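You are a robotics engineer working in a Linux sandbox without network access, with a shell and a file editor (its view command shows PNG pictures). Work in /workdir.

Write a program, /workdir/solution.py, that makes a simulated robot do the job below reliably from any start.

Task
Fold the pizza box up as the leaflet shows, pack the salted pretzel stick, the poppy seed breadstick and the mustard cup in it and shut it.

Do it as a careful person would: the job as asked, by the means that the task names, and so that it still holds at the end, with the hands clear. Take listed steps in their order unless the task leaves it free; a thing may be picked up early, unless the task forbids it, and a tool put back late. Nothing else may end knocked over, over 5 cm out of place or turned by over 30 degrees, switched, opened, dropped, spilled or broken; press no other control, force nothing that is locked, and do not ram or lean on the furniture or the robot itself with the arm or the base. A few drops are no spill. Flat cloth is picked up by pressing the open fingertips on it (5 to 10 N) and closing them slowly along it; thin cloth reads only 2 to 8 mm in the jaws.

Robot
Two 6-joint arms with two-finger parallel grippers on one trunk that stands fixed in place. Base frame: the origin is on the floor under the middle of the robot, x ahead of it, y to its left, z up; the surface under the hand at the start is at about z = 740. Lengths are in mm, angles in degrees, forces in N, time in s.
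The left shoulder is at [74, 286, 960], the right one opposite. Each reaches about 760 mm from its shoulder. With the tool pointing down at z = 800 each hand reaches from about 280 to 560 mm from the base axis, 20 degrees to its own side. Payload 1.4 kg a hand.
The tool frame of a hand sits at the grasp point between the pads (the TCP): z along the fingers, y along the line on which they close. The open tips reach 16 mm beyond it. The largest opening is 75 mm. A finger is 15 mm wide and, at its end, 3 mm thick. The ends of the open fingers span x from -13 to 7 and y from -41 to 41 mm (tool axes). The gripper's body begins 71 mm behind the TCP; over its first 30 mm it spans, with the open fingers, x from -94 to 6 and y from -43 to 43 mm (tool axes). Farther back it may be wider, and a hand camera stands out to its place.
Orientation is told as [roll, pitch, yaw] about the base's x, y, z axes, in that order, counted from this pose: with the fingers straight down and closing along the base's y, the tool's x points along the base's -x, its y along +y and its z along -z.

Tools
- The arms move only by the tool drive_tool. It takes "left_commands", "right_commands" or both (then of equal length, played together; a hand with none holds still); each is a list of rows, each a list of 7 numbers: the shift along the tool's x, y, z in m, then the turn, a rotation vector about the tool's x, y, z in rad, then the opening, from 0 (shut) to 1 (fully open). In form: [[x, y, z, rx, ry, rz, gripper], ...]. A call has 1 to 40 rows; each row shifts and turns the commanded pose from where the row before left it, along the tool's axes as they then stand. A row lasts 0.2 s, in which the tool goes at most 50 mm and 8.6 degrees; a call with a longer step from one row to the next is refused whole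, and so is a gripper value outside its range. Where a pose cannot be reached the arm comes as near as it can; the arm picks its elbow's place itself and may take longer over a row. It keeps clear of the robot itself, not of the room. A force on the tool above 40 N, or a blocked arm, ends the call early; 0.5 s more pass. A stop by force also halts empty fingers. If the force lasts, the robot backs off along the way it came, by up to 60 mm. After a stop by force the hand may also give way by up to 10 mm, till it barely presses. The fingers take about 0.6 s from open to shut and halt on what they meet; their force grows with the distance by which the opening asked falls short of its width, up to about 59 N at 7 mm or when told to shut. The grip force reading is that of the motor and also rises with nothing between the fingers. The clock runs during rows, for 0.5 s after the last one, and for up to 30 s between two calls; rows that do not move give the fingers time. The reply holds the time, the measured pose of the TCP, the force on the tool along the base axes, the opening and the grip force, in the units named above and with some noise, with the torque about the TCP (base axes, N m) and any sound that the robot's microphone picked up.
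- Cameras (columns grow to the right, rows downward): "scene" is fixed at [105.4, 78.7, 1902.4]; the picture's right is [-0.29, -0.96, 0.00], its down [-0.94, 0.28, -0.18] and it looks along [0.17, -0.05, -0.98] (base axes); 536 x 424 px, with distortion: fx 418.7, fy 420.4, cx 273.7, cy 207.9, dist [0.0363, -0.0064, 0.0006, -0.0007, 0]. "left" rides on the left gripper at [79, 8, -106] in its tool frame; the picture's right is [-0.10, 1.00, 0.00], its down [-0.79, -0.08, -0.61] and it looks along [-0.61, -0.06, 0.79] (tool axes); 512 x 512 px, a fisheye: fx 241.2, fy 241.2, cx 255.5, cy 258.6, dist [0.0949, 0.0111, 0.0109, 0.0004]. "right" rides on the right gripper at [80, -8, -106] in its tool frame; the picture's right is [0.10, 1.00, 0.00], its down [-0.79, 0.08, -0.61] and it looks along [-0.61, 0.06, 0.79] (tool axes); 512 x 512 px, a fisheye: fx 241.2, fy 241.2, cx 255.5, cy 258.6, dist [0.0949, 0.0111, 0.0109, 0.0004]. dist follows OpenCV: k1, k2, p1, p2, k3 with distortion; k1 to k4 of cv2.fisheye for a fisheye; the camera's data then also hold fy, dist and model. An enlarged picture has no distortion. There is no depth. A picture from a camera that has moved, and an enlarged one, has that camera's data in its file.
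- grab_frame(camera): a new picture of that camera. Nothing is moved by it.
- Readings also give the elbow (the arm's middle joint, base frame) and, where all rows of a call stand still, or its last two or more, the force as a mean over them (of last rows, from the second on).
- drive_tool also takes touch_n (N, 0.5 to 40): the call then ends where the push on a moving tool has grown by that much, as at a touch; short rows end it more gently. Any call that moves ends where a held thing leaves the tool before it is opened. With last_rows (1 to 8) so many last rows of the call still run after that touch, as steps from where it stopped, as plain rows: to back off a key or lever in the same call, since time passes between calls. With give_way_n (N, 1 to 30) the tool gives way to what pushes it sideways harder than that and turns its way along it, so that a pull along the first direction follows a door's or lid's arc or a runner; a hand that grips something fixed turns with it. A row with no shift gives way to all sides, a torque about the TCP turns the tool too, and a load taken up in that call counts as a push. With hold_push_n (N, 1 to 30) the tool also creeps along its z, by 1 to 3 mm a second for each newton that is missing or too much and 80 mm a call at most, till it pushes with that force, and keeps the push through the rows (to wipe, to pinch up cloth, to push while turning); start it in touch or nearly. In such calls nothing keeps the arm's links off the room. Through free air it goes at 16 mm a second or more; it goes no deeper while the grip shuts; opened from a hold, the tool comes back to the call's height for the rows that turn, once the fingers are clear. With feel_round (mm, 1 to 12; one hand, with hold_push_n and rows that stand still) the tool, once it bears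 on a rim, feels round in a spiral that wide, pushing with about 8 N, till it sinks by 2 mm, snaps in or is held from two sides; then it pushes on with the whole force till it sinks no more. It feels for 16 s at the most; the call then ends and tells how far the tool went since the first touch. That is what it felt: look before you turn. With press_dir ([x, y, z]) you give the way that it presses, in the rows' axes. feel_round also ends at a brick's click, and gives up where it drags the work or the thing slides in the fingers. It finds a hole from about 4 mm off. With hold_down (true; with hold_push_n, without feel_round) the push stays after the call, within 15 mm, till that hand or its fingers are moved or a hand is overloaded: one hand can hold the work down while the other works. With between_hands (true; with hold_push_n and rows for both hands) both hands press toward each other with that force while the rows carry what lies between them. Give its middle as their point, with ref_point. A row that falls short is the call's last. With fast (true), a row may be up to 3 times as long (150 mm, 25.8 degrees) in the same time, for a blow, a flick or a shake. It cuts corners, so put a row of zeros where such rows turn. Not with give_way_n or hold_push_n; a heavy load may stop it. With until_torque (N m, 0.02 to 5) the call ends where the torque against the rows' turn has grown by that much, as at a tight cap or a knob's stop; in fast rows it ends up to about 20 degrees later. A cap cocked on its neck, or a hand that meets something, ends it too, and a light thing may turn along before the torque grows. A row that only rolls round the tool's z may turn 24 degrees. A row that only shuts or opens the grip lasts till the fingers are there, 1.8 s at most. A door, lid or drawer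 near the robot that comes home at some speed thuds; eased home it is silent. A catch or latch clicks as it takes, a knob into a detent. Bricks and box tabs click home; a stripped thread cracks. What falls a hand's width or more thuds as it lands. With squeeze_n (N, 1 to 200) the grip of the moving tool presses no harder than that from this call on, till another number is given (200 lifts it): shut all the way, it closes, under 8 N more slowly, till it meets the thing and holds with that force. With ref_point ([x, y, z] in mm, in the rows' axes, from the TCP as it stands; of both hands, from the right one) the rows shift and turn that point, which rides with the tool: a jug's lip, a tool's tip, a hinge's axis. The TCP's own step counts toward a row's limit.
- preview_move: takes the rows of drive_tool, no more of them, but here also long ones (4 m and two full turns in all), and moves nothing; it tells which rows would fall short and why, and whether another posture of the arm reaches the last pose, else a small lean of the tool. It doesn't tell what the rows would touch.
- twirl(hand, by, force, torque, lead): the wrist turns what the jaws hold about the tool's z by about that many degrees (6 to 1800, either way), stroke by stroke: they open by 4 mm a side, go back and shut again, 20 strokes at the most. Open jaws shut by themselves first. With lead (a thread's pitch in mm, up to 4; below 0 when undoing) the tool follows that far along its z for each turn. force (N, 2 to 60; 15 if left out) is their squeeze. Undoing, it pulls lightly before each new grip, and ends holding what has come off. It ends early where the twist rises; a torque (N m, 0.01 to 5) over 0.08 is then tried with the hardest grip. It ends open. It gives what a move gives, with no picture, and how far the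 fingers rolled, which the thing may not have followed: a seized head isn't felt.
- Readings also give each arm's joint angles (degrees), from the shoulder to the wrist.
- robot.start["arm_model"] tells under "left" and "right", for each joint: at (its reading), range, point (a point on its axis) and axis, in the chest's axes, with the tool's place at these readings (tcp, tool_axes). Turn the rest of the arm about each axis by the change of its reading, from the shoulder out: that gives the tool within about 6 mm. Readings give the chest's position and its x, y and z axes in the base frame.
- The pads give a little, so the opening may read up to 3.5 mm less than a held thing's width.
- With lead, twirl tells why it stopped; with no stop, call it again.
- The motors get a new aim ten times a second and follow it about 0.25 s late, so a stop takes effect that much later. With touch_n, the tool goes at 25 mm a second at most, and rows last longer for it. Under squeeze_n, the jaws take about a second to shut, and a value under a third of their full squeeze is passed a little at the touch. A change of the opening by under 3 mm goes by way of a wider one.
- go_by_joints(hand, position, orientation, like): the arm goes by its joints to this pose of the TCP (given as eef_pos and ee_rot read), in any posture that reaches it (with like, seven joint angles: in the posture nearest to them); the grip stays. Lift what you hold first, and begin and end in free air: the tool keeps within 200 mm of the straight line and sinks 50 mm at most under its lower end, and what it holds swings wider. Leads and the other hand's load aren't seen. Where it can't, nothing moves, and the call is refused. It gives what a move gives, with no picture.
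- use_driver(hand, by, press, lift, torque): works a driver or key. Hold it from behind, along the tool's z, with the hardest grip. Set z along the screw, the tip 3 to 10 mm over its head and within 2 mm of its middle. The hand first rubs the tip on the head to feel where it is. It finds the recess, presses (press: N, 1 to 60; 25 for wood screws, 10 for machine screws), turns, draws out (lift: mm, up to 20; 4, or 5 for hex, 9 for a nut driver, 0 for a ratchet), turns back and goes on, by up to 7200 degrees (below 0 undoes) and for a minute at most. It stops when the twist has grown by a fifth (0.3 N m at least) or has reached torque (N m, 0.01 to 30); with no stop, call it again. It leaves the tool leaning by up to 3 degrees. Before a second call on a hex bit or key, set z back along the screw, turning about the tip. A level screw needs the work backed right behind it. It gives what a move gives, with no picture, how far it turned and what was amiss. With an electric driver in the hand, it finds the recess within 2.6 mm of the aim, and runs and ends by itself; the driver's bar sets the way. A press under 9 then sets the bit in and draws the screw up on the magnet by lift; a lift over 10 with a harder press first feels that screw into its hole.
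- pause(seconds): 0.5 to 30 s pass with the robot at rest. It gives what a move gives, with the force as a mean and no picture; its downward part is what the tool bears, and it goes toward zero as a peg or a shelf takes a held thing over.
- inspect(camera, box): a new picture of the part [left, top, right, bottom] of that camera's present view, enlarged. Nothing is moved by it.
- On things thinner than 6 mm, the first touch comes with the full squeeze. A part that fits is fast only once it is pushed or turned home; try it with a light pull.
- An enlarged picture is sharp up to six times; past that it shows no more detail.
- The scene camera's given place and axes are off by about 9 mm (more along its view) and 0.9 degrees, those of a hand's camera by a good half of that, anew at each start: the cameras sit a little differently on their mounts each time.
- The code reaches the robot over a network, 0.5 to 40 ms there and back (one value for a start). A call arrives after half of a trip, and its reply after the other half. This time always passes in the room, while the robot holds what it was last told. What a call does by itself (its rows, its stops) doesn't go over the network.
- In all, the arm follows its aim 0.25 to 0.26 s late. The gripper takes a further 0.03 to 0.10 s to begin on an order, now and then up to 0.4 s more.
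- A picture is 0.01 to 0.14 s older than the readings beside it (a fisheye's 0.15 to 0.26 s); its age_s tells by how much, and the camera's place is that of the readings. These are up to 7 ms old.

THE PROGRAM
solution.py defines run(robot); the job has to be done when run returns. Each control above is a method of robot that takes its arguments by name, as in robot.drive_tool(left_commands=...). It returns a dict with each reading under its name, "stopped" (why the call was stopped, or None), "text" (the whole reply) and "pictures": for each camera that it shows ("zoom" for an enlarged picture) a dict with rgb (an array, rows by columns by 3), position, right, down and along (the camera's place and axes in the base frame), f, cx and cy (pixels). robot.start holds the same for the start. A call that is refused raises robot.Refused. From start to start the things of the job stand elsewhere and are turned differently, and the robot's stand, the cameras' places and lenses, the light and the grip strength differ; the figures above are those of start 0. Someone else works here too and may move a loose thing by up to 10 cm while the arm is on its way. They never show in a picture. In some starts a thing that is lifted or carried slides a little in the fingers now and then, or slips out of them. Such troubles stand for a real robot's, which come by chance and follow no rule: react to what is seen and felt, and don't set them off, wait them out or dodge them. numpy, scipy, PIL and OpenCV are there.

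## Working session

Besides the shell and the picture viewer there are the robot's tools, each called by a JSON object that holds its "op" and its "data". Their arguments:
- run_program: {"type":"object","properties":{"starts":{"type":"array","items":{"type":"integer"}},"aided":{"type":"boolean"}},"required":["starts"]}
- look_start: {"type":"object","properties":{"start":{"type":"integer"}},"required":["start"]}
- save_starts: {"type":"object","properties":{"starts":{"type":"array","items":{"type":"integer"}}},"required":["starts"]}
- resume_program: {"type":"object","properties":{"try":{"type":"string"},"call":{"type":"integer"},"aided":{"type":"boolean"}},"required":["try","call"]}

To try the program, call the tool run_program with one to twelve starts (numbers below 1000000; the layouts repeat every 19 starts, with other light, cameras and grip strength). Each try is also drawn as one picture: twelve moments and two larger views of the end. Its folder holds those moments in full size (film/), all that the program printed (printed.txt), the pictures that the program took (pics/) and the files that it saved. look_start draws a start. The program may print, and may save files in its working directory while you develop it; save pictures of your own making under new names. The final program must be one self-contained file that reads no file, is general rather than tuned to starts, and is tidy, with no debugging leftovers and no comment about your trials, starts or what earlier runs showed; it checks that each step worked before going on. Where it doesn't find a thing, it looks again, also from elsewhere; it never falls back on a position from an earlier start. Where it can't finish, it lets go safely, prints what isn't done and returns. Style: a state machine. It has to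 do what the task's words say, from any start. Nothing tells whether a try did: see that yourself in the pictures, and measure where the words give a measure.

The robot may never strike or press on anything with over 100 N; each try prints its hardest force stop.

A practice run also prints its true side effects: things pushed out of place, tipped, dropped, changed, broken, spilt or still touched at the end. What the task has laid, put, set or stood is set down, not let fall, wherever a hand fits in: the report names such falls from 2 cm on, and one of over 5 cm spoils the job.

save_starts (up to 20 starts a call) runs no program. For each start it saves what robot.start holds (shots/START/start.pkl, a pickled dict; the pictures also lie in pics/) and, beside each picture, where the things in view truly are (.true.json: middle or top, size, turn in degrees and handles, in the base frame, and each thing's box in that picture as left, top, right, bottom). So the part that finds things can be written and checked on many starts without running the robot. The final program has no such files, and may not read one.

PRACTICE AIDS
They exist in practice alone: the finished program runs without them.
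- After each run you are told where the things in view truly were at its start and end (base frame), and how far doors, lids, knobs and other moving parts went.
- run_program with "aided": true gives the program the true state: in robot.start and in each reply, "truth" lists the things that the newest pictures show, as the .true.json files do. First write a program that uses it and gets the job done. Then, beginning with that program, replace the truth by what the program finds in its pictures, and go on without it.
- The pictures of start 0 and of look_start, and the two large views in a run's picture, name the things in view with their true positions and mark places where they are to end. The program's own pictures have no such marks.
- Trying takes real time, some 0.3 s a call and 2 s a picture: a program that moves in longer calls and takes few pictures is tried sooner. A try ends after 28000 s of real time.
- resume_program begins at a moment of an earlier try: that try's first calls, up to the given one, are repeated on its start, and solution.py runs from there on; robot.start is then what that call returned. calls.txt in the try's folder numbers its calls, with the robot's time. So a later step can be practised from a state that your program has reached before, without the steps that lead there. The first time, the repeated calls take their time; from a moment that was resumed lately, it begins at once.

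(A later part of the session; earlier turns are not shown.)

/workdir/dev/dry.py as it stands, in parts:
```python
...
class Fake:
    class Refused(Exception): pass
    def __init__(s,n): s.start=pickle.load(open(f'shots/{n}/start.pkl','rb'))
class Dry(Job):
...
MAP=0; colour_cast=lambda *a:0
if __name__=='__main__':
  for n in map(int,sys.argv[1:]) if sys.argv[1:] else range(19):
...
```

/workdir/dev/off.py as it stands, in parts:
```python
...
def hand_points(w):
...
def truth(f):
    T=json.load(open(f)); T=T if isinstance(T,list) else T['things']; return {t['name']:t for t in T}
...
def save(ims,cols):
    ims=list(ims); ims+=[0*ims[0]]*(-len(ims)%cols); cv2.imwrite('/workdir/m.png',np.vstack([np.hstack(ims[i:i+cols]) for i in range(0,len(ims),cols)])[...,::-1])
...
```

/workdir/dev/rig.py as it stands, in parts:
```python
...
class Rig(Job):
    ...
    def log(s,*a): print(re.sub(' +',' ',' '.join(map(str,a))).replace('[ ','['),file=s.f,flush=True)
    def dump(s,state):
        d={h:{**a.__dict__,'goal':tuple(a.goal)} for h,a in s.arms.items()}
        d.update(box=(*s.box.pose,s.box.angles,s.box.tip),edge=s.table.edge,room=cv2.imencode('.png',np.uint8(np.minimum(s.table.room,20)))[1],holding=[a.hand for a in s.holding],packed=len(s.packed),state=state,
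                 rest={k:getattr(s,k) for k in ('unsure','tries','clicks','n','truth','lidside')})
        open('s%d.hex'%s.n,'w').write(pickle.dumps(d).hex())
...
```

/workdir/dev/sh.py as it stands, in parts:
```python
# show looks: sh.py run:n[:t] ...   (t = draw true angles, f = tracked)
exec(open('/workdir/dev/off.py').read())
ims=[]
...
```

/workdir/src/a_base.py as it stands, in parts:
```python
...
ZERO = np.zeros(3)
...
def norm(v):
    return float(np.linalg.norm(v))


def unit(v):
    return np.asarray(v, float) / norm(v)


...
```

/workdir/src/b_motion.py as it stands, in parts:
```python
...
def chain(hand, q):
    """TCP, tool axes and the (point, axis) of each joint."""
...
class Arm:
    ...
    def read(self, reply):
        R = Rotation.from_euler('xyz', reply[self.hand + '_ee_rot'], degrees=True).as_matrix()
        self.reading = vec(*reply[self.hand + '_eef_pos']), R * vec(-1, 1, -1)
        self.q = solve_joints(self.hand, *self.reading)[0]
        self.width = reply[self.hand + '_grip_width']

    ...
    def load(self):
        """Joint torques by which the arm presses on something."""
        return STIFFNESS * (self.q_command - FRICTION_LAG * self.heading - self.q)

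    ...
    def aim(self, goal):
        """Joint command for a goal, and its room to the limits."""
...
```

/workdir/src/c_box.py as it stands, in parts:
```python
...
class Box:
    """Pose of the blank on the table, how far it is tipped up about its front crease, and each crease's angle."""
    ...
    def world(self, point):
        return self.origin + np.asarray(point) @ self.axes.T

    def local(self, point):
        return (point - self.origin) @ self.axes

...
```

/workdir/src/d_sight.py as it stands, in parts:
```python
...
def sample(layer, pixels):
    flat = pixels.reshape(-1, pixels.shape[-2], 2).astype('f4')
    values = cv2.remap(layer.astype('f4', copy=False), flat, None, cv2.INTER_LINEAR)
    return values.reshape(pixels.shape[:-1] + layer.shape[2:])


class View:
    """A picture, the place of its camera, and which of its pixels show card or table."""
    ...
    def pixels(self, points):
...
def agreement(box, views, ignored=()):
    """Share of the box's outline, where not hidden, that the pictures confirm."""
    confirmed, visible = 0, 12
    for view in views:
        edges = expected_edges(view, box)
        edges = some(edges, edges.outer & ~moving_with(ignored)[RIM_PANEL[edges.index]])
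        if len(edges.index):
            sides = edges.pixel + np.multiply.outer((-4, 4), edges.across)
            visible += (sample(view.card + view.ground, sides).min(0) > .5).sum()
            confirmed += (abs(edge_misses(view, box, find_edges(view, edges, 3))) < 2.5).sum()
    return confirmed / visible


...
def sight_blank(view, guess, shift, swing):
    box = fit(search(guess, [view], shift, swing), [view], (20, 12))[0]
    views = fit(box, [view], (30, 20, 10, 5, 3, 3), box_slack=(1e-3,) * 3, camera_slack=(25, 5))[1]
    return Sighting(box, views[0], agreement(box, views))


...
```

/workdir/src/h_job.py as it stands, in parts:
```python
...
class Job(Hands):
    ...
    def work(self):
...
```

{"op": "run_program", "data": {"starts": [19,20,21,23,24,25,26,27], "aided": true}}

```text
start 19: the program ran to its end; ended at 831 s after 724 calls; force stops 1, the hardest at 40 N; side effects: none; picture: runs/083_start19/film.png
truly, at the start (base frame, mm): pizza box middle [384.0, -91.0, 741.0], turned -15.0 degrees; salted pretzel stick middle [489.0, -443.0, 766.0], turned -85.0 degrees; pizza box inside top [385.0, -90.0, 743.0], turned -15.0 degrees; poppy seed breadstick middle [420.0, -447.0, 766.0], turned -90.0 degrees; mustard cup middle [282.0, 421.0, 755.0], turned -100.0 degrees; pizza box left lid wing middle [340.0, 182.0, 741.0], turned to 0.0 degrees (shut 90.0, open 0.0); pizza box lid flap middle [477.0, 264.0, 741.0], turned to 0.0 degrees (shut 90.0, open 0.0); white serving board middle [454.0, -445.0, 746.0], turned -177.0 degrees; pizza box lid middle [447.0, 150.0, 741.0], turned to 0.0 degrees (shut 90.0, open 0.0); pizza box left back ear middle [298.0, 62.0, 741.0], turned to 0.0 degrees (shut 90.0, open 0.0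); pizza box inner wall middle [338.0, -270.0, 741.0], turned to 0.0 degrees (shut 90.0, open 0.0); pizza box wall top middle [345.0, -242.0, 741.0], turned to -0.0 degrees (shut 90.0, open 0.0); pizza box right lid wing middle [557.0, 125.0, 741.0], turned to 0.0 degrees (shut 90.0, open 0.0); pizza box back wall middle [416.0, 32.0, 741.0], turned to -0.0 degrees (shut 90.0, open 0.0); pizza box front wall middle [352.0, -214.0, 741.0], turned to -0.0 degrees (shut 90.0, open 0.0)
truly, at the end (base frame, mm): pizza box middle [380.0, -54.0, 741.0], turned -4.0 degrees; pizza box inside top [380.0, -52.0, 743.0], turned -4.0 degrees; white serving board middle [454.0, -445.0, 746.0], turned -177.0 degrees; pizza box wall top middle [374.0, -152.0, 793.0], turned to 84.6 degrees (shut 90.0, open 0.0); pizza box front wall middle [374.0, -155.0, 767.0], turned to 89.5 degrees (shut 90.0, open 0.0); pizza box inner wall middle [374.0, -148.0, 768.0], turned to 94.6 degrees (shut 90.0, open 0.0); pizza box lid flap middle [374.0, -144.0, 772.0], turned to 87.5 degrees (shut 90.0, open 0.0)
truly, parts that move: pizza box left lid wing turns from 90 (shut) to 0 (open) degrees: 0 at the start, 0 to 150.2 on the way, 88.5 at the end; pizza box lid flap turns from 90 (shut) to 0 (open) degrees: 0 at the start, -21.4 to 119.4 on the way, 87.5 at the end; pizza box lid turns from 90 (shut) to 0 (open) degrees: 0 at the start, -3 to 92.2 on the way, 92.1 at the end; pizza box left back ear turns from 90 (shut) to 0 (open) degrees: 0 at the start, -0.1 to 154.2 on the way, 89.6 at the end; pizza box inner wall turns from 90 (shut) to 0 (open) degrees: 0 at the start, 0 to 111.6 on the way, 94.6 at the end; pizza box wall top turns from 90 (shut) to 0 (open) degrees: -0 at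 the start, -0 to 94.2 on the way, 84.6 at the end; pizza box right lid wing turns from 90 (shut) to 0 (open) degrees: 0 at the start, -0.8 to 150.4 on the way, 88.5 at the end; pizza box back wall turns from 90 (shut) to 0 (open) degrees: -0 at the start, -5.1 to 90.5 on the way, 87.5 at the end
UPSET 358 stopped in row 2 (right hand): the force on the tool passed its limit at 40 N (the reading
UPSET 373 the box is not in sight
dict_values([1, 6, 4, 7, 2, 3, 2, 4, 2]) t 831 cpu 41 clicks 2

start 20: the program ran to its end; ended at 770 s after 641 calls; force stops 0; side effects: none; picture: runs/083_start20/film.png
truly, at the start (base frame, mm): pizza box middle [328.0, -178.0, 741.0], turned 3.0 degrees; salted pretzel stick middle [377.0, -477.0, 766.0], turned 18.0 degrees; pizza box inside top [328.0, -176.0, 743.0], turned 3.0 degrees; poppy seed breadstick middle [396.0, -544.0, 766.0], turned 13.0 degrees; mustard cup middle [423.0, 388.0, 755.0], turned -149.0 degrees; pizza box back wall middle [322.0, -51.0, 741.0], turned to -0.0 degrees (shut 90.0, open 0.0); pizza box left back ear middle [201.0, -57.0, 741.0], turned to 0.0 degrees (shut 90.0, open 0.0); pizza box lid middle [317.0, 71.0, 741.0], turned to 0.0 degrees (shut 90.0, open 0.0); pizza box left lid wing middle [204.0, 69.0, 741.0], turned to 0.0 degrees (shut 90.0, open 0.0); pizza box right back ear middle [444.0, -45.0, 741.0], turned to 0.0 degrees (shut 90.0, open 0.0); pizza box right lid wing middle [429.0, 80.0, 741.0], turned to 0.0 degrees (shut 90.0, open 0.0); pizza box left side middle [206.0, -184.0, 741.0], turned to 0.0 degrees (shut 90.0, open 0.0); pizza box lid flap middle [311.0, 189.0, 741.0], turned to 0.0 degrees (shut 90.0, open 0.0); white serving board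 middle [386.0, -511.0, 746.0], turned -74.0 degrees; pizza box right side middle [451.0, -172.0, 741.0], turned to 0.0 degrees (shut 90.0, open 0.0); pizza box inner wall middle [337.0, -362.0, 741.0], turned to 0.0 degrees (shut 90.0, open 0.0)
truly, at the end (base frame, mm): pizza box middle [397.0, -56.0, 741.0], turned -4.0 degrees; pizza box inside top [397.0, -55.0, 743.0], turned -4.0 degrees; white serving board middle [386.0, -511.0, 746.0], turned -74.0 degrees; pizza box wall top middle [390.0, -155.0, 793.0], turned to 85.2 degrees (shut 90.0, open 0.0); pizza box front wall middle [389.0, -158.0, 767.0], turned to 89.5 degrees (shut 90.0, open 0.0); pizza box inner wall middle [390.0, -151.0, 768.0], turned to 94.0 degrees (shut 90.0, open 0.0)
truly, parts that move: pizza box back wall turns from 90 (shut) to 0 (open) degrees: -0 at the start, -3.5 to 90.6 on the way, 87.6 at the end; pizza box left back ear turns from 90 (shut) to 0 (open) degrees: 0 at the start, -0.1 to 155.2 on the way, 89.5 at the end; pizza box lid turns from 90 (shut) to 0 (open) degrees: 0 at the start, -2 to 93.2 on the way, 93.2 at the end; pizza box left lid wing turns from 90 (shut) to 0 (open) degrees: 0 at the start, 0 to 146.9 on the way, 87.9 at the end; pizza box right back ear turns from 90 (shut) to 0 (open) degrees: 0 at the start, -10.6 to 167.9 on the way, 89.5 at the end; pizza box right lid wing turns from 90 (shut) to 0 (open) degrees: 0 at the start, -0.8 to 148.4 on the way, 87.9 at the end; pizza box left side turns from 90 (shut) to 0 (open) degrees: 0 at the start, 0 to 134.1 on the way, 89.4 at the end; pizza box lid flap turns from 90 (shut) to 0 (open) degrees: 0 at the start, -19.2 to 119.7 on the way, 86.5 at the end
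dict_values([1, 6, 4, 4, 2, 3, 2, 4, 2]) t 770 cpu 35 clicks 2

start 21: the program ran to its end; ended at 248 s after 220 calls; force stops 0; side effects: none; picture: runs/083_start21/film.png
truly, at the start (base frame, mm): pizza box middle [516.0, -2.0, 741.0], turned 11.0 degrees; salted pretzel stick middle [402.0, -337.0, 766.0], turned 35.0 degrees; pizza box inside top [515.0, -1.0, 743.0], turned 11.0 degrees; poppy seed breadstick middle [440.0, -396.0, 766.0], turned 30.0 degrees; mustard cup middle [508.0, 462.0, 755.0], turned -117.0 degrees; pizza box left front ear middle [419.0, -150.0, 741.0], turned to -0.0 degrees (shut 90.0, open 0.0); pizza box left back ear middle [372.0, 100.0, 741.0], turned to 0.0 degrees (shut 90.0, open 0.0); pizza box left side middle [395.0, -25.0, 741.0], turned to 0.0 degrees (shut 90.0, open 0.0); pizza box left lid wing middle [359.0, 225.0, 741.0], turned to 0.0 degrees (shut 90.0, open 0.0); pizza box front wall middle [539.0, -128.0, 741.0], turned to -0.0 degrees (shut 90.0, open 0.0); pizza box wall top middle [544.0, -156.0, 741.0], turned to -0.0 degrees (shut 90.0, open 0.0); pizza box inner wall middle [550.0, -184.0, 741.0], turned to 0.0 degrees (shut 90.0, open 0.0); white serving board middle [421.0, -367.0, 746.0], turned -57.0 degrees; pizza box back wall middle [492.0, 123.0, 741.0], turned to -0.0 degrees (shut 90.0, open 0.0); pizza box lid middle [470.0, 243.0, 741.0], turned to 0.0 degrees (shut 90.0, open 0.0); pizza box lid flap middle [448.0, 358.0, 741.0], turned to 0.0 degrees (shut 90.0, open 0.0)
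truly, at the end (base frame, mm): pizza box middle [538.0, 0.0, 742.0], turned 20.0 degrees; salted pretzel stick middle [402.0, -337.0, 766.0], turned 35.0 degrees; pizza box inside top [537.0, 2.0, 743.0], turned 20.0 degrees; poppy seed breadstick middle [440.0, -396.0, 766.0], turned 30.0 degrees; mustard cup middle [508.0, 462.0, 755.0], turned -117.0 degrees; white serving board middle [421.0, -367.0, 746.0], turned -57.0 degrees; pizza box lid flap middle [412.0, 345.0, 742.0], turned to 0.0 degrees (shut 90.0, open 0.0); pizza box left lid wing middle [346.0, 199.0, 742.0], turned to 0.0 degrees (shut 90.0, open 0.0); pizza box lid middle [452.0, 234.0, 742.0], turned to 0.0 degrees (shut 90.0, open 0.0)
truly, parts that move: pizza box left front ear turns from 90 (shut) to 0 (open) degrees: -0 at the start, -0 to 1.3 on the way, 1.2 at the end; pizza box left back ear turns from 90 (shut) to 0 (open) degrees: 0 at the start, 0 to 0.4 on the way, 0.4 at the end; pizza box left side turns from 90 (shut) to 0 (open) degrees: 0 at the start, -0.1 to 1.7 on the way, -0.1 at the end; pizza box left lid wing turns from 90 (shut) to 0 (open) degrees: 0 at the start, 0 to 0 on the way, 0 at the end; pizza box front wall turns from 90 (shut) to 0 (open) degrees: -0 at the start, -0 to 0.2 on the way, 0 at the end; pizza box wall top turns from 90 (shut) to 0 (open) degrees: -0 at the start, -0 to -0 on the way, -0 at the end; pizza box inner wall turns from 90 (shut) to 0 (open) degrees: 0 at the start, 0 to 0 on the way, -0 at the end; pizza box back wall turns from 90 (shut) to 0 (open) degrees: -0 at the start, -0 to 0.1 on the way, -0 at the end
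UPSET 93 the right hand cannot reach [435. -69. 769.]
UPSET 116 the right hand cannot reach [441. -73. 769.]
UPSET 139 the right hand cannot reach [446. -76. 769.]
UPSET 162 the right hand cannot reach [449. -78. 769.]
UPSET 185 the right hand cannot reach [451. -80. 768.]
Not done from folding the side walls on: could not finish folding the side walls.
UPSET 208 the right hand cannot reach [463. -80. 768.]
dict_values([1, 6]) t 248 cpu 10 clicks 0

start 23: the program ran to its end; ended at 738 s after 632 calls; force stops 0; side effects: none; picture: runs/083_start23/film.png
truly, at the start (base frame, mm): pizza box middle [390.0, -101.0, 741.0], turned 3.0 degrees; salted pretzel stick middle [427.0, -523.0, 766.0], turned -149.0 degrees; pizza box inside top [390.0, -100.0, 743.0], turned 3.0 degrees; poppy seed breadstick middle [393.0, -461.0, 766.0], turned -154.0 degrees; mustard cup middle [472.0, 352.0, 755.0], turned 97.0 degrees; pizza box inner wall middle [400.0, -286.0, 741.0], turned to 0.0 degrees (shut 90.0, open 0.0); pizza box wall top middle [399.0, -257.0, 741.0], turned to -0.0 degrees (shut 90.0, open 0.0); pizza box front wall middle [397.0, -228.0, 741.0], turned to -0.0 degrees (shut 90.0, open 0.0); pizza box left front ear middle [275.0, -235.0, 741.0], turned to -0.0 degrees (shut 90.0, open 0.0); pizza box lid flap middle [371.0, 265.0, 741.0], turned to 0.0 degrees (shut 90.0, open 0.0); pizza box right front ear middle [519.0, -222.0, 741.0], turned to -0.0 degrees (shut 90.0, open 0.0); pizza box left side middle [268.0, -108.0, 741.0], turned to 0.0 degrees (shut 90.0, open 0.0); white serving board middle [410.0, -492.0, 746.0], turned 119.0 degrees; pizza box left lid wing middle [265.0, 145.0, 741.0], turned to 0.0 degrees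 (shut 90.0, open 0.0); pizza box lid middle [377.0, 148.0, 741.0], turned to 0.0 degrees (shut 90.0, open 0.0); pizza box right side middle [512.0, -95.0, 741.0], turned to 0.0 degrees (shut 90.0, open 0.0)
truly, at the end (base frame, mm): pizza box middle [388.0, -53.0, 741.0], turned -3.0 degrees; pizza box inside top [389.0, -51.0, 743.0], turned -3.0 degrees; white serving board middle [409.0, -491.0, 746.0], turned 119.0 degrees; pizza box wall top middle [383.0, -151.0, 793.0], turned to 87.3 degrees (shut 90.0, open 0.0); pizza box front wall middle [383.0, -154.0, 767.0], turned to 89.4 degrees (shut 90.0, open 0.0); pizza box inner wall middle [383.0, -147.0, 768.0], turned to 91.9 degrees (shut 90.0, open 0.0)
truly, parts that move: pizza box inner wall turns from 90 (shut) to 0 (open) degrees: 0 at the start, 0 to 109.8 on the way, 91.9 at the end; pizza box wall top turns from 90 (shut) to 0 (open) degrees: -0 at the start, -0 to 97 on the way, 87.3 at the end; pizza box front wall turns from 90 (shut) to 0 (open) degrees: -0 at the start, -0 to 91.8 on the way, 89.4 at the end; pizza box left front ear turns from 90 (shut) to 0 (open) degrees: -0 at the start, -2.7 to 140.9 on the way, 89.6 at the end; pizza box lid flap turns from 90 (shut) to 0 (open) degrees: 0 at the start, -20.7 to 119.3 on the way, 85.5 at the end; pizza box right front ear turns from 90 (shut) to 0 (open) degrees: -0 at the start, -7.5 to 144.2 on the way, 89.7 at the end; pizza box left side turns from 90 (shut) to 0 (open) degrees: 0 at the start, 0 to 135.8 on the way, 89.6 at the end; pizza box left lid wing turns from 90 (shut) to 0 (open) degrees: 0 at the start, -0.2 to 149.7 on the way, 88.2 at the end
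dict_values([1, 6, 4, 4, 2, 3, 2, 4, 2]) t 738 cpu 34 clicks 2

start 24: the program ran to its end; ended at 138 s after 130 calls; force stops 0; side effects: snack box is still touched; snack box left side is still touched; picture: runs/083_start24/film.png
truly, at the start (base frame, mm): pizza box middle [478.0, -25.0, 741.0], turned -26.0 degrees; salted pretzel stick middle [498.0, -445.0, 766.0], turned -164.0 degrees; pizza box inside top [479.0, -23.0, 743.0], turned -26.0 degrees; poppy seed breadstick middle [481.0, -377.0, 766.0], turned -169.0 degrees; mustard cup middle [523.0, 475.0, 755.0], turned 107.0 degrees; pizza box inner wall middle [397.0, -191.0, 741.0], turned to 0.0 degrees (shut 90.0, open 0.0); pizza box wall top middle [410.0, -165.0, 741.0], turned to -0.0 degrees (shut 90.0, open 0.0); pizza box front wall middle [423.0, -139.0, 741.0], turned to -0.0 degrees (shut 90.0, open 0.0); pizza box left side middle [369.0, 29.0, 741.0], turned to 0.0 degrees (shut 90.0, open 0.0); pizza box left front ear middle [313.0, -86.0, 741.0], turned to -0.0 degrees (shut 90.0, open 0.0); pizza box left back ear middle [425.0, 143.0, 741.0], turned to 0.0 degrees (shut 90.0, open 0.0); pizza box right front ear middle [532.0, -193.0, 741.0], turned to -0.0 degrees (shut 90.0, open 0.0); pizza box back wall middle [534.0, 89.0, 741.0], turned to -0.0 degrees (shut 90.0, open 0.0); pizza box left lid wing middle [489.0, 251.0, 741.0], turned to 0.0 degrees (shut 90.0, open 0.0); white serving board middle [489.0, -411.0, 746.0], turned 104.0 degrees; pizza box right side middle [588.0, -79.0, 741.0], turned to 0.0 degrees (shut 90.0, open 0.0)
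truly, at the end (base frame, mm): pizza box middle [485.0, -29.0, 741.0], turned -23.0 degrees; salted pretzel stick middle [498.0, -445.0, 766.0], turned -164.0 degrees; pizza box inside top [486.0, -27.0, 743.0], turned -23.0 degrees; poppy seed breadstick middle [481.0, -377.0, 766.0], turned -169.0 degrees; mustard cup middle [523.0, 475.0, 755.0], turned 107.0 degrees; pizza box left side middle [376.0, 19.0, 754.0], turned to 29.3 degrees (shut 90.0, open 0.0); pizza box left front ear middle [326.0, -98.0, 754.0], turned to 0.1 degrees (shut 90.0, open 0.0); pizza box back wall middle [536.0, 88.0, 741.0], turned to 0.1 degrees (shut 90.0, open 0.0); pizza box right side middle [597.0, -77.0, 742.0], turned to 0.1 degrees (shut 90.0, open 0.0); pizza box right back ear middle [648.0, 39.0, 742.0], turned to 0.1 degrees (shut 90.0, open 0.0); pizza box front wall middle [435.0, -145.0, 742.0], turned to 0.0 degrees (shut 90.0, open 0.0); pizza box wall top middle [423.0, -172.0, 742.0], turned to -0.0 degrees (shut 90.0, open 0.0); pizza box inner wall middle [412.0, -198.0, 742.0], turned to -0.0 degrees (shut 90.0, open 0.0); pizza box left back ear middle [427.0, 135.0, 754.0], turned to 0.0 degrees (shut 90.0, open 0.0); pizza box lid middle [584.0, 200.0, 742.0], turned to -0.1 degrees (shut 90.0, open 0.0); pizza box right lid wing middle [689.0, 159.0, 742.0], turned to 0.0 degrees (shut 90.0, open 0.0)
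truly, parts that move: pizza box inner wall turns from 90 (shut) to 0 (open) degrees: 0 at the start, 0 to 0 on the way, -0 at the end; pizza box wall top turns from 90 (shut) to 0 (open) degrees: -0 at the start, -0 to -0 on the way, -0 at the end; pizza box front wall turns from 90 (shut) to 0 (open) degrees: -0 at the start, -0 to 0.1 on the way, 0 at the end; pizza box left side turns from 90 (shut) to 0 (open) degrees: 0 at the start, -0.1 to 29.3 on the way, 29.3 at the end; pizza box left front ear turns from 90 (shut) to 0 (open) degrees: -0 at the start, -0 to 0.1 on the way, 0.1 at the end; pizza box left back ear turns from 90 (shut) to 0 (open) degrees: 0 at the start, 0 to 0 on the way, 0 at the end; pizza box right front ear turns from 90 (shut) to 0 (open) degrees: -0 at the start, -0 to -0 on the way, 0 at the end; pizza box back wall turns from 90 (shut) to 0 (open) degrees: -0 at the start, -0 to 0.1 on the way, 0.1 at the end
UPSET 94 right hand would fall short: row 5 (row 5: the arm would meet the other arm; short by 3.0 
UPSET 121 right hand would fall short: row 2, 3, 5, 6, 7 (row 2: the arm would meet the other arm; s
UPSET 122 it found no way there; nothing moved
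UPSET 123 it found no way there; nothing moved
UPSET 124 it found no way there; nothing moved
Not done from folding the side walls on: could not finish folding the side walls.
UPSET 125 it found no way there; nothing moved
UPSET 126 it found no way there; nothing moved
UPSET 127 it found no way there; nothing moved
UPSET 128 it found no way there; nothing moved
UPSET 129 it found no way there; nothing moved
Not done from setting down what is held and taking the hands clear on: could not finish setting down what is held and taking the hands clear.
dict_values([1, 2]) t 138 cpu 9 clicks 0

start 25: the program ran to its end; ended at 765 s after 626 calls; force stops 0; side effects: none; picture: runs/083_start25/film.png
truly, at the start (base frame, mm): pizza box middle [475.0, -68.0, 741.0], turned 11.0 degrees; salted pretzel stick middle [445.0, -466.0, 766.0], turned -161.0 degrees; pizza box inside top [475.0, -67.0, 743.0], turned 11.0 degrees; poppy seed breadstick middle [425.0, -399.0, 766.0], turned -166.0 degrees; mustard cup middle [480.0, 383.0, 755.0], turned 0.0 degrees; pizza box left back ear middle [330.0, 32.0, 741.0], turned to 0.0 degrees (shut 90.0, open 0.0); pizza box left front ear middle [381.0, -218.0, 741.0], turned to -0.0 degrees (shut 90.0, open 0.0); pizza box left lid wing middle [315.0, 157.0, 741.0], turned to 0.0 degrees (shut 90.0, open 0.0); pizza box inner wall middle [512.0, -249.0, 741.0], turned to 0.0 degrees (shut 90.0, open 0.0); pizza box left side middle [355.0, -93.0, 741.0], turned to 0.0 degrees (shut 90.0, open 0.0); pizza box wall top middle [506.0, -221.0, 741.0], turned to -0.0 degrees (shut 90.0, open 0.0); pizza box front wall middle [500.0, -193.0, 741.0], turned to -0.0 degrees (shut 90.0, open 0.0); white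 serving board middle [435.0, -433.0, 746.0], turned 107.0 degrees; pizza box back wall middle [450.0, 56.0, 741.0], turned to -0.0 degrees (shut 90.0, open 0.0); pizza box lid middle [425.0, 176.0, 741.0], turned to 0.0 degrees (shut 90.0, open 0.0); pizza box right front ear middle [620.0, -169.0, 741.0], turned to -0.0 degrees (shut 90.0, open 0.0)
truly, at the end (base frame, mm): pizza box middle [392.0, -63.0, 741.0], turned -6.0 degrees; pizza box inside top [393.0, -62.0, 743.0], turned -6.0 degrees; white serving board middle [435.0, -433.0, 746.0], turned 107.0 degrees; pizza box wall top middle [383.0, -162.0, 793.0], turned to 86.8 degrees (shut 90.0, open 0.0); pizza box front wall middle [382.0, -165.0, 767.0], turned to 89.4 degrees (shut 90.0, open 0.0); pizza box inner wall middle [383.0, -158.0, 768.0], turned to 92.3 degrees (shut 90.0, open 0.0); pizza box lid flap middle [384.0, -153.0, 772.0], turned to 87.4 degrees (shut 90.0, open 0.0)
truly, parts that move: pizza box left back ear turns from 90 (shut) to 0 (open) degrees: 0 at the start, -4.2 to 155.6 on the way, 89.5 at the end; pizza box left front ear turns from 90 (shut) to 0 (open) degrees: -0 at the start, -4.3 to 140.7 on the way, 89.6 at the end; pizza box left lid wing turns from 90 (shut) to 0 (open) degrees: 0 at the start, -0.1 to 149.9 on the way, 88.3 at the end; pizza box inner wall turns from 90 (shut) to 0 (open) degrees: 0 at the start, 0 to 110 on the way, 92.3 at the end; pizza box left side turns from 90 (shut) to 0 (open) degrees: 0 at the start, 0 to 136.7 on the way, 89.3 at the end; pizza box wall top turns from 90 (shut) to 0 (open) degrees: -0 at the start, -0 to 93.7 on the way, 86.8 at the end; pizza box front wall turns from 90 (shut) to 0 (open) degrees: -0 at the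 start, -0 to 93.2 on the way, 89.4 at the end; pizza box back wall turns from 90 (shut) to 0 (open) degrees: -0 at the start, -3.6 to 90.5 on the way, 87.5 at the end
dict_values([1, 6, 4, 4, 2, 3, 2, 4, 2]) t 765 cpu 37 clicks 2

start 26: the program ran to its end; ended at 729 s after 629 calls; force stops 1, the hardest at 40 N; side effects: none; picture: runs/083_start26/film.png
truly, at the start (base frame, mm): pizza box middle [317.0, -1.0, 741.0], turned -177.0 degrees; salted pretzel stick middle [325.0, -538.0, 766.0], turned -107.0 degrees; pizza box inside top [317.0, -3.0, 743.0], turned -177.0 degrees; poppy seed breadstick middle [259.0, -516.0, 766.0], turned -112.0 degrees; mustard cup middle [292.0, 266.0, 755.0], turned 135.0 degrees; pizza box lid middle [329.0, -250.0, 741.0], turned to 0.0 degrees (shut 90.0, open 0.0); pizza box right lid wing middle [217.0, -259.0, 741.0], turned to 0.0 degrees (shut 90.0, open 0.0); pizza box lid flap middle [334.0, -367.0, 741.0], turned to 0.0 degrees (shut 90.0, open 0.0); pizza box back wall middle [323.0, -128.0, 741.0], turned to -0.0 degrees (shut 90.0, open 0.0); pizza box right back ear middle [201.0, -133.0, 741.0], turned to 0.0 degrees (shut 90.0, open 0.0); pizza box left lid wing middle [441.0, -248.0, 741.0], turned to 0.0 degrees (shut 90.0, open 0.0); pizza box inner wall middle [308.0, 183.0, 741.0], turned to 0.0 degrees (shut 90.0, open 0.0); pizza box wall top middle [309.0, 155.0, 741.0], turned to -0.0 degrees (shut 90.0, open 0.0); pizza box left back ear middle [445.0, -122.0, 741.0], turned to 0.0 degrees (shut 90.0, open 0.0); pizza box front wall middle [310.0, 126.0, 741.0], turned to -0.0 degrees (shut 90.0, open 0.0); white serving board middle [292.0, -527.0, 746.0], turned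 161.0 degrees
truly, at the end (base frame, mm): pizza box middle [388.0, 54.0, 741.0], turned -176.0 degrees; salted pretzel stick middle [322.0, -539.0, 766.0], turned -105.0 degrees; pizza box inside top [388.0, 52.0, 743.0], turned -176.0 degrees; poppy seed breadstick middle [259.0, -516.0, 766.0], turned -112.0 degrees; mustard cup middle [292.0, 266.0, 755.0], turned 135.0 degrees; white serving board middle [292.0, -527.0, 746.0], turned 161.0 degrees; pizza box lid flap middle [410.0, -259.0, 879.0], turned to 69.9 degrees (shut 90.0, open 0.0); pizza box right lid wing middle [311.0, -177.0, 832.0], turned to 88.2 degrees (shut 90.0, open 0.0); pizza box lid middle [404.0, -177.0, 812.0], turned to -1.3 degrees (shut 90.0, open 0.0); pizza box wall top middle [381.0, 152.0, 793.0], turned to 86.2 degrees (shut 90.0, open 0.0); pizza box front wall middle [380.0, 155.0, 767.0], turned to 89.4 degrees (shut 90.0, open 0.0); pizza box inner wall middle [381.0, 148.0, 768.0], turned to 93.0 degrees (shut 90.0, open 0.0)
truly, parts that move: pizza box lid turns from 90 (shut) to 0 (open) degrees: 0 at the start, -2 to 12.1 on the way, -1.3 at the end; pizza box right lid wing turns from 90 (shut) to 0 (open) degrees: 0 at the start, -0.3 to 149.4 on the way, 88.2 at the end; pizza box lid flap turns from 90 (shut) to 0 (open) degrees: 0 at the start, -21.5 to 119.5 on the way, 69.9 at the end; pizza box back wall turns from 90 (shut) to 0 (open) degrees: -0 at the start, -3.4 to 83.4 on the way, 29.5 at the end; pizza box right back ear turns from 90 (shut) to 0 (open) degrees: 0 at the start, -3 to 152.4 on the way, 89.2 at the end; pizza box left lid wing turns from 90 (shut) to 0 (open) degrees: 0 at the start, -0.2 to 151 on the way, 89.2 at the end; pizza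 box inner wall turns from 90 (shut) to 0 (open) degrees: 0 at the start, 0 to 110.4 on the way, 93 at the end; pizza box wall top turns from 90 (shut) to 0 (open) degrees: -0 at the start, -0 to 97.3 on the way, 86.2 at the end
UPSET 363 stopped in row 2 (right hand): the force on the tool passed its limit at 40 N (the reading
UPSET 521 stopped in row 6 (right hand): the held thing left the tool; the commanded pose is now the
UPSET 557 row 16 steps farther than a row can; nothing moved
UPSET 571 row 16 steps farther than a row can; nothing moved
UPSET 585 row 16 steps farther than a row can; nothing moved
UPSET 599 row 16 steps farther than a row can; nothing moved
Not done from packing the box on: could not finish packing the box.
UPSET 613 row 16 steps farther than a row can; nothing moved
dict_values([1, 6, 3, 6, 2, 3, 2, 6]) t 729 cpu 32 clicks 2

start 27: the program ran to its end; ended at 752 s after 628 calls; force stops 0; side effects: none; picture: runs/083_start27/film.png
truly, at the start (base frame, mm): pizza box middle [391.0, -22.0, 741.0], turned 10.0 degrees; salted pretzel stick middle [448.0, -367.0, 766.0], turned -16.0 degrees; pizza box inside top [391.0, -21.0, 743.0], turned 10.0 degrees; poppy seed breadstick middle [426.0, -433.0, 766.0], turned -21.0 degrees; mustard cup middle [556.0, 392.0, 755.0], turned -9.0 degrees; pizza box left back ear middle [249.0, 81.0, 741.0], turned to 0.0 degrees (shut 90.0, open 0.0); pizza box left side middle [271.0, -44.0, 741.0], turned to 0.0 degrees (shut 90.0, open 0.0); pizza box back wall middle [369.0, 103.0, 741.0], turned to -0.0 degrees (shut 90.0, open 0.0); pizza box left lid wing middle [237.0, 207.0, 741.0], turned to 0.0 degrees (shut 90.0, open 0.0); pizza box left front ear middle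 [293.0, -169.0, 741.0], turned to -0.0 degrees (shut 90.0, open 0.0); pizza box lid middle [348.0, 223.0, 741.0], turned to 0.0 degrees (shut 90.0, open 0.0); pizza box inner wall middle [423.0, -204.0, 741.0], turned to 0.0 degrees (shut 90.0, open 0.0); pizza box wall top middle [418.0, -176.0, 741.0], turned to -0.0 degrees (shut 90.0, open 0.0); pizza box front wall middle [413.0, -148.0, 741.0], turned to -0.0 degrees (shut 90.0, open 0.0); pizza box right back ear middle [490.0, 123.0, 741.0], turned to 0.0 degrees (shut 90.0, open 0.0); pizza box right side middle [512.0, -1.0, 741.0], turned to 0.0 degrees (shut 90.0, open 0.0)
truly, at the end (base frame, mm): pizza box middle [381.0, -60.0, 741.0], turned -5.0 degrees; pizza box inside top [381.0, -58.0, 743.0], turned -5.0 degrees; white serving board middle [437.0, -400.0, 746.0], turned -108.0 degrees; pizza box wall top middle [373.0, -158.0, 793.0], turned to 86.2 degrees (shut 90.0, open 0.0); pizza box front wall middle [373.0, -161.0, 767.0], turned to 89.4 degrees (shut 90.0, open 0.0); pizza box inner wall middle [373.0, -154.0, 768.0], turned to 92.9 degrees (shut 90.0, open 0.0); pizza box lid flap middle [374.0, -150.0, 772.0], turned to 87.4 degrees (shut 90.0, open 0.0)
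truly, parts that move: pizza box left back ear turns from 90 (shut) to 0 (open) degrees: 0 at the start, -3.1 to 154.5 on the way, 89.4 at the end; pizza box left side turns from 90 (shut) to 0 (open) degrees: 0 at the start, 0 to 136.1 on the way, 89.2 at the end; pizza box back wall turns from 90 (shut) to 0 (open) degrees: -0 at the start, -3.5 to 90.5 on the way, 87.5 at the end; pizza box left lid wing turns from 90 (shut) to 0 (open) degrees: 0 at the start, -0.1 to 149.4 on the way, 88.1 at the end; pizza box left front ear turns from 90 (shut) to 0 (open) degrees: -0 at the start, -3.2 to 139.3 on the way, 89.6 at the end; pizza box lid turns from 90 (shut) to 0 (open) degrees: 0 at the start, -2 to 92.3 on the way, 92.3 at the end; pizza box inner wall turns from 90 (shut) to 0 (open) degrees: 0 at the start, 0 to 110 on the way, 92.9 at the end; pizza box wall top turns from 90 (shut) to 0 (open) degrees: -0 at the start, -0 to 95 on the way, 86.2 at the end
dict_values([1, 6, 4, 4, 2, 3, 2, 4, 2]) t 752 cpu 34 clicks 2
```

```bash
cd /workdir; python3 dev/sum.py 083
```

```text
083_start19 surve sides+++++ ears+++ front++ <358 ['stopped in row 2 (right hand): the force on the tool passed its limit at 40 N (t> <358 Upset('stopped in row 2 (right hand): the force on the tool >+ (373 [-5 48 0] in-11 top+18) <373 Lost('the box is not in sight') look_over_box> <385 ['heard: thud']>+ (393 [-2 0 0] in+21 top-21)+ cc+ back_ <483 ['the right forearm leant on something, up to 5 N']> <485 ['the right forearm leant on something, up to 6 N']>+ wings++ flap+ pack+++ shut+ END top=84 in=95 bw=88 lid=92 flap=88 nW=89 fW=89
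083_start20 surve sides+++++ ears+++ front++ cc+ back_+ wings++ flap+ pack+++ shut+ (639 [-1 -1 0] flap+7) END top=85 in=94 bw=88 lid=93 flap=87 nW=87 fW=88
083_start21 surve sides <93 Upset('the right hand cannot reach [435. -69. 769.]') pinch_u>+ <116 Upset('the right hand cannot reach [441. -73. 769.]') pinch_>+ <139 Upset('the right hand cannot reach [446. -76. 769.]') pinch_>+ <162 Upset('the right hand cannot reach [449. -78. 769.]') pinch_>+ <185 Upset('the right hand cannot reach [451. -80. 768.]') pinch_>+ <208 Upset('the right hand cannot reach [463. -80. 768.]') pinch_> END top=None in=None bw=None lid=None flap=None nW=None fW=None
083_start23 surve sides+++++ ears+++ front++ cc+ back_+ wings++ flap+ pack+++ shut+ (630 [-1 0 0] flap+7) END top=88 in=92 bw=87 lid=94 flap=85 nW=88 fW=89
083_start24 surve sides <94 Upset('right hand would fall short: row 5 (row 5: the arm wou>+ <121 Upset('right hand would fall short: row 2, 3, 5, 6, 7 (row 2> <122 Refused('it found no way there; nothing moved') resync> <123 Refused('it found no way there; nothing moved') resync> <124 Refused('it found no way there; nothing moved') resync> <125 Refused('it found no way there; nothing moved') resync> <126 Refused('it found no way there; nothing moved') resync> <127 Refused('it found no way there; nothing moved') resync> <128 Refused('it found no way there; nothing moved') resync> <129 Refused('it found no way there; nothing moved') resync> END top=None in=None bw=None lid=None flap=None nW=None fW=None
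083_start25 surve sides (83 [0 4 0] )+++++ ears+++ front++ cc+ back_+ wings++ flap+ pack+++ shut+ END top=86 in=93 bw=87 lid=92 flap=87 nW=89 fW=89
083_start26 surve sides+++++ ears++ front+++ <363 ['stopped in row 2 (right hand): the force on the tool passed its limit at 40 N (t> <363 Upset('stopped in row 2 (right hand): the force on the tool >+ (378 [0 1 0] top-21) cc+ back_+ wings++ flap+ pack <521 ['stopped in row 6 (right hand): the held thing left the tool; the commanded pose > <521 Upset('stopped in row 6 (right hand): the held thing left th>+ <557 Refused('row 16 steps farther than a row can; nothing moved'>+ <571 Refused('row 16 steps farther than a row can; nothing moved'>+ <585 Refused('row 16 steps farther than a row can; nothing moved'>+ <599 Refused('row 16 steps farther than a row can; nothing moved'>+ <613 Refused('row 16 steps farther than a row can; nothing moved'> END top=87 in=92 bw=30 lid=0 flap=70 nW=88 fW=89
083_start27 surve sides+++++ ears+++ front++ cc+ back_+ wings++ flap+ pack+++ shut+ END top=86 in=93 bw=88 lid=92 flap=87 nW=88 fW=89
```

```bash
cd /workdir && l(){ awk -v a=$2 -v b=$3 '{n=($1+0>0)?$1:$2+0; if(n>=a&&n<=b)print}' runs/$1/log.txt | cut -c1-${4:-120}; }; l 083_start19 336 364; echo; l 083_start19 479 485; echo; l 083_start26 353 363; echo; l 083_start26 516 521 260;  l 083_start26 548 557; echo; l 083_start25 350 370
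```

```text
 336 roll_inn r(0 -57 48) L(0 -1 2) F(0 -2 -9) w48.4 in=13 top=85 ffe=106 ns=92 fs=91
 338 roll_inn r(0 -57 48) L(0 -4 -6) F(0 -4 -13) w46.4 in=15 nfe=111
 340 roll_inn r(0 -57 48) L(0 -4 -6) F(0 -4 -13) w46.4 fw=90
 342 roll_inn r(0 -57 48) L(0 -4 -6) F(0 -4 -13) w46.0 
 344 roll_inn r(1 -60 46) L(-1 -5 -13) F(0 -4 -15) w42.0 in=27 top=78 nfe=109 ffe=104
 346 roll_inn r(1 -61 46) L(-1 -4 -13) F(0 -4 -15) w41.6 
 348 roll_inn r(1 -61 46) L(-1 -4 -13) F(0 -4 -15) w41.6 
 350 roll_inn r(-1 -78 18) L(1 6 7) F(0 -3 -4) w32.8 in=64 top=91 nfe=90 ffe=90 ns=89 fs=89
 352 roll_inn r(-2 -78 16) L(2 6 9) F(0 -3 -3) w32.8 
 354 roll_inn r(-1 -77 16) L(1 5 9) F(0 -3 -2) w32.8 top=93
 356 roll_inn r(-2 -80 15) L(2 -1 4) F(0 -2 -2) w23.2 in=67
 !! 358 ['stopped in row 2 (right hand): the force on the tool passed its limit at 40 N (the readings are from after the
 358 roll_inn r(-1 -77 4) L(1 -2 5) F(0 -1 -7) w25.6 
UPSET 358 Upset('stopped in row 2 (right hand): the force on the tool passed its limit at 40 N (the readings are from af
 362 recover l(-9 68 11) L(-1 5 -5) F(0 0 -1) w20.0 in=70 box=(380, -57, 1, 0)
 364 release l(-15 100 81) L(2 -2 0) F(0 -1 0) w20.0 top=90

 479 take_box r(-3 -100 99) L(3 2 3) F(0 0 2) w50.0 
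 481 grip r(-3 -99 19) L(3 1 3) F(0 0 2) w8.4 
 !! 483 ['the right forearm leant on something, up to 5 N']
 483 swing_bo r(58 -94 17) L(3 -6 2) F(-1 1 -2) w8.4 in=95 bw=-4 box=(390, -80, 36, 39)
 !! 485 ['the right forearm leant on something, up to 6 N']
 485 crease_b l(-29 417 2) L(-1 -1 -1) F(-1 -6 0) w75.2 lid=-2

 354 roll_inn l(-3 -79 5) L(3 0 4) F(0 -1 -6) w25.8 in=65 top=95
 356 seat_tab l(-3 -105 6) L(3 2 5) F(0 0 2) w8.4 in=110 top=70 fw=90 fs=88 ns=88
 359 seat_tab l(-3 -101 4) L(3 3 0) F(0 0 1) w8.4 
 361 seat_tab l(-4 -100 4) L(4 2 0) F(0 -6 0) w8.4 
 !! 363 ['stopped in row 2 (right hand): the force on the tool passed its limit at 40 N (the readings are from after the
 363 seat_tab l(-4 -88 5) L(4 -5 1) F(1 -8 2) w30.4 in=106 top=72 box=(388, 56, 176, 0)
UPSET 363 Upset('stopped in row 2 (right hand): the force on the tool passed its limit at 40 N (the readings are from af

 517 pick_up r(-101 583 16) L(1 0 1) F(0 0 1) w58.9 
 519 pick_up r(-101 584 16) L(0 -1 1) F(0 0 1) w30.0 
 !! 521 ['stopped in row 6 (right hand): the held thing left the tool; the commanded pose is now the measured one']
 521 pick_up r(-100 584 89) L(0 -1 -1) F(0 0 0) w16.0 
UPSET 521 Upset('stopped in row 6 (right hand): the held thing left the tool; the commanded pose is now the measured one') pick_up
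 golag 548 [array([1.1, -0.5, 3.4])]
 thing 549 salted 0.85 (array([326. , -538.2, 752. ]), 76) ([324.0, -542.0, 766.0], -104.0, 0)
 551 pick_up r(-106 586 17) L(2 2 1) F(0 0 0) w60.0 
 553 pick_up r(-105 587 16) L(1 1 1) F(0 0 0) w30.4 
 555 pick_up r(-104 588 88) L(0 0 0) F(0 0 0) w30.4 
 557 pass_ove r(-108 618 82) L(156 -608 7) F(9 -82 121) w30.4 
UPSET 557 Refused('row 16 steps farther than a row can; nothing moved') put_down

 350 roll_inn r(-3 -83 4) L(3 3 5) F(0 0 -7) w23.8 in=92 ns=88 top=76
 352 roll_inn r(-3 -83 4) L(3 3 5) F(0 1 -7) w24.2 in=90 top=78
 354 roll_inn r(-3 -83 4) L(3 3 5) F(0 1 -7) w24.2 
 356 seat_tab r(-4 -104 5) L(4 2 6) F(0 0 3) w8.4 in=110 top=70
 359 seat_tab r(0 -100 3) L(0 2 1) F(0 0 0) w8.4 
 361 seat_tab r(-1 -100 4) L(1 2 0) F(0 -6 0) w8.4 
 363 seat_tab r(-2 -97 4) L(2 4 2) F(0 -7 1) w30.8 in=107 top=73
 365 seat_tab r(0 -96 77) L(0 -2 -2) F(0 0 -1) w30.1 
 !! 367 ['heard: click, click']
 367 hold r(-1 -94 53) L(1 -2 2) F(0 0 -19) w0.0 in=95 top=84
 370 release r(-1 -92 104) L(0 -2 -1) F(0 0 0) w0.0 in=91 top=88
```

```bash
cd /workdir && grep "!! 363" runs/083_start26/log.txt; python3 - <<'E'
from PIL import Image
import glob
fs=['shots/1/pics/000_scene.png','shots/6/pics/000_scene.png',sorted(f for f in glob.glob('runs/083_start19/pics/*_scene.png') if int(f.split('/')[-1][:3])>500)[0]]
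W=Image.new('RGB',(536*3,424))
for i,f in enumerate(fs): W.paste(Image.open(f),(536*i,0))
W.resize((1340,353)).save('m.png'); print(fs)
E
```

```text
 !! 363 ['stopped in row 2 (right hand): the force on the tool passed its limit at 40 N (the readings are from after the stop); the commanded pose is now the measured one']
['shots/1/pics/000_scene.png', 'shots/6/pics/000_scene.png', 'runs/083_start19/pics/507_scene.png']
```

View /workdir/m.png

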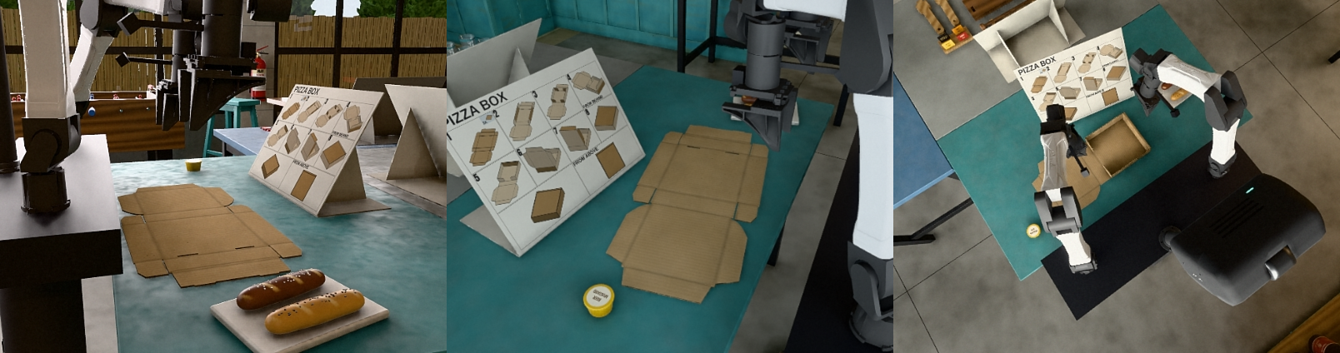

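```bash
cd /workdir && cat > dev/easel.py <<'E'
exec(open('/workdir/dev/off.py').read())
ims=[]
for n in range(19):
    st=pickle.load(open(f'shots/{n}/start.pkl','rb')); t=truth(f'shots/{n}/pics/000_scene.true.json')['pizza box']; b=Box(*t['centre'][:2],t['yaw'])
    S=[sight_blank(View(st['pictures'][c]),b,90,12) for c in('scene',)]
    box,v,_=S[0]
    g=np.moveaxis(np.mgrid[900:100:-5,500:-500:-5,740:741][...,0],0,-1).astype(float)
    im=np.uint8(sample(v.image,v.pixels(box.world(b.local(g)))))
    for x in (500,600,700): im[(900-x)//5,::2]=(255,0,0)
    for y in (-200,0,200): im[::2,(500-y)//5]=(255,0,0)
    ims.append(cv2.putText(im.copy(),str(n),(2,14),0,.5,(255,255,0)))
save(ims,7)
E
python3 dev/easel.py
```

```text
(no output)
```

View /workdir/m.png

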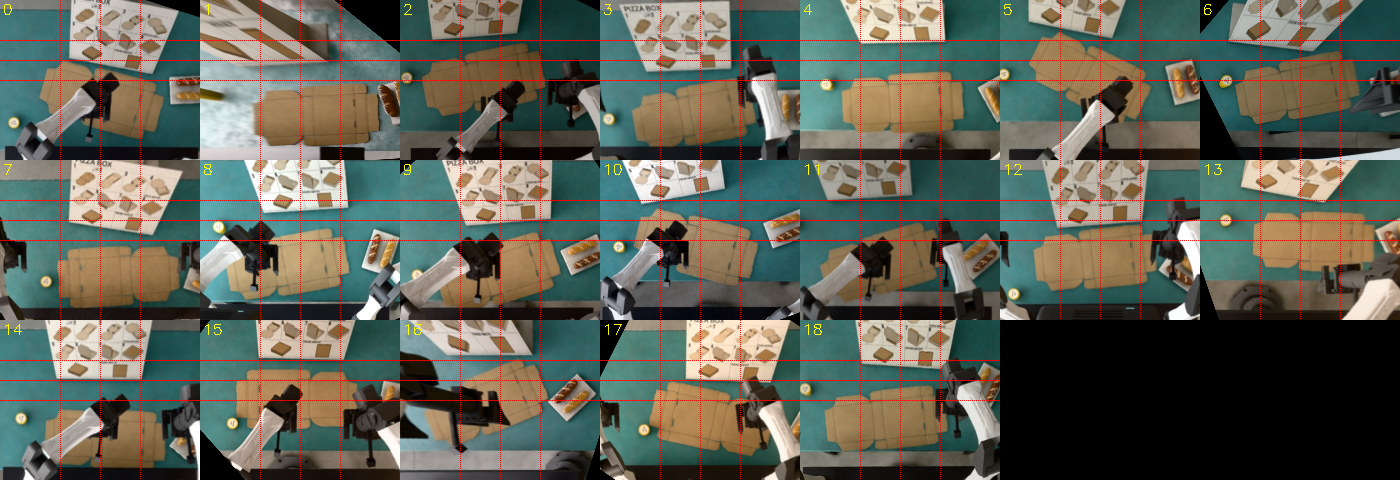

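```bash
cd /workdir; cat > dev/clear.py <<'E'
src=open('/workdir/dev/dry.py').read(); exec(src[:src.index("if __name__")])
def arm_points(arm,g):
    q=arm.aim(g._replace(force=ZERO))[0]; p,R,J=chain(arm.hand,q)
    w,ax=J[4]; ring=np.array([v*30 for v in np.vstack([np.eye(3),-np.eye(3),[unit(X-Z)]])])
    return np.vstack([p+hand_points(g.opening)@R.T,w+ax*85+ring,J[3][0]+ring])
for n in map(int,sys.argv[1:]):
    d=Dry(n); d.work(); W={}
    for who,h,g in d.Q:
        P=arm_points(d.arms[h],g); P=P[(P[:,2]<960)&(abs(P[:,1])<330)]
        if not len(P): continue
        e=P[:,0]-.9*(P[:,2]-740); i=e.argmax(); k=who[:12]+' '+h[0]
        if e[i]>W.get(k,(470,))[0]: W[k]=(round(e[i]),*P[i].round().astype(int).tolist())
    print(n,str(W).replace("'",'').replace(', ',','))
E
python3 dev/clear.py 0 7
```

```text
0 {hold l: (486,554,3,816),release l: (486,554,3,816),pinch_up r: (505,509,-106,745),sweep_over r: (503,507,-103,745),carry r: (486,512,-106,769),crease_ear l: (489,520,82,774),crease_ear r: (490,520,-199,773),swing_box r: (547,649,-221,854),together r: (525,643,-207,871)}
7 {carry l: (486,512,106,769),crease_ear r: (489,520,-82,774),crease_ear l: (490,520,199,773),swing_box l: (547,649,221,854),together l: (525,643,207,871)}
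```

```bash
cd /workdir && cat > l.sh <<'E'
awk -v a=$2 -v b=$3 '{n=($1+0>0)?$1:$2+0; if(n>=a&&n<=b)print}' runs/$1/log.txt | grep -v golag | cut -c1-${4:-120}
E
sh l.sh 083_start19 365 404 150; grep -h golag runs/083_*/log.txt | python3 -c "
import sys,re,numpy as np
A=np.array([[float(x) for x in m.split(',')] for l in sys.stdin for m in re.findall(r'array\(\[(.*?)\]',l)]); n=np.linalg.norm(A,axis=1); print(len(n),np.percentile(n,[50,90,99,100]).round(1))"
```

```text
 366 recover r(-1 -90 3) L(1 -1 0) F(0 0 0) w45.2 in=54 top=78 fw=86 box=(380, -65, 1, 0)
 368 release r(-4 -89 83) L(4 -1 0) F(0 0 1) w46.0 top=75 bw=-3 box=(377, -66, 1, 3)
 look 373 [384.7 -59.8 0.3] fw=89 top=90 in=89 ERR [-0.2 44.8 -0.4] lid+3 in-11 top+18 bw+5 nfe-8 ffe-6 fbe+6 fs-10 | lid=-3 in=100 top=72 bw=-5 fw=89
UPSET 373 Lost('the box is not in sight') look_over_box
 377 recover l(-1 139 158) L(0 0 0) F(0 0 0) w20.0 box=(386, -107, 1, 2)
 379 release l(-2 149 241) L(1 1 -5) F(0 0 -2) w20.0 
 381 recover r(4 -145 157) L(0 2 1) F(0 0 1) w36.4 lid=5 in=81 top=66 bw=4 fw=87 box=(386, -125, 1, 23)
 383 release r(4 -157 235) L(0 1 1) F(0 0 1) w36.0 lid=-2 bw=-3 box=(386, -138, 1, 26)
 !! 385 ['heard: thud']
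 look 393 [389.3 -174.4 -3.9] fw=51 top=31 in=76 ERR [2.8 -3.7 -0.8] in+21 top-21 fbe+6 | lid=0 in=55 top=52 bw=0 fw=52 nfe=81 ffe=84 ns=80 fs=82 box=
 399 carry r(-99 -43 87) L(0 -2 -1) F(0 -1 -2) w44.8 
 401 grip r(-100 -46 24) L(2 1 2) F(0 0 1) w2.0 nfe=83 ns=85
 403 carry r(-100 -47 23) L(1 2 2) F(0 0 1) w2.0 box=(381, -56, 0, 0)
338 [ 3.1  5.5 15.7 21.4]
```

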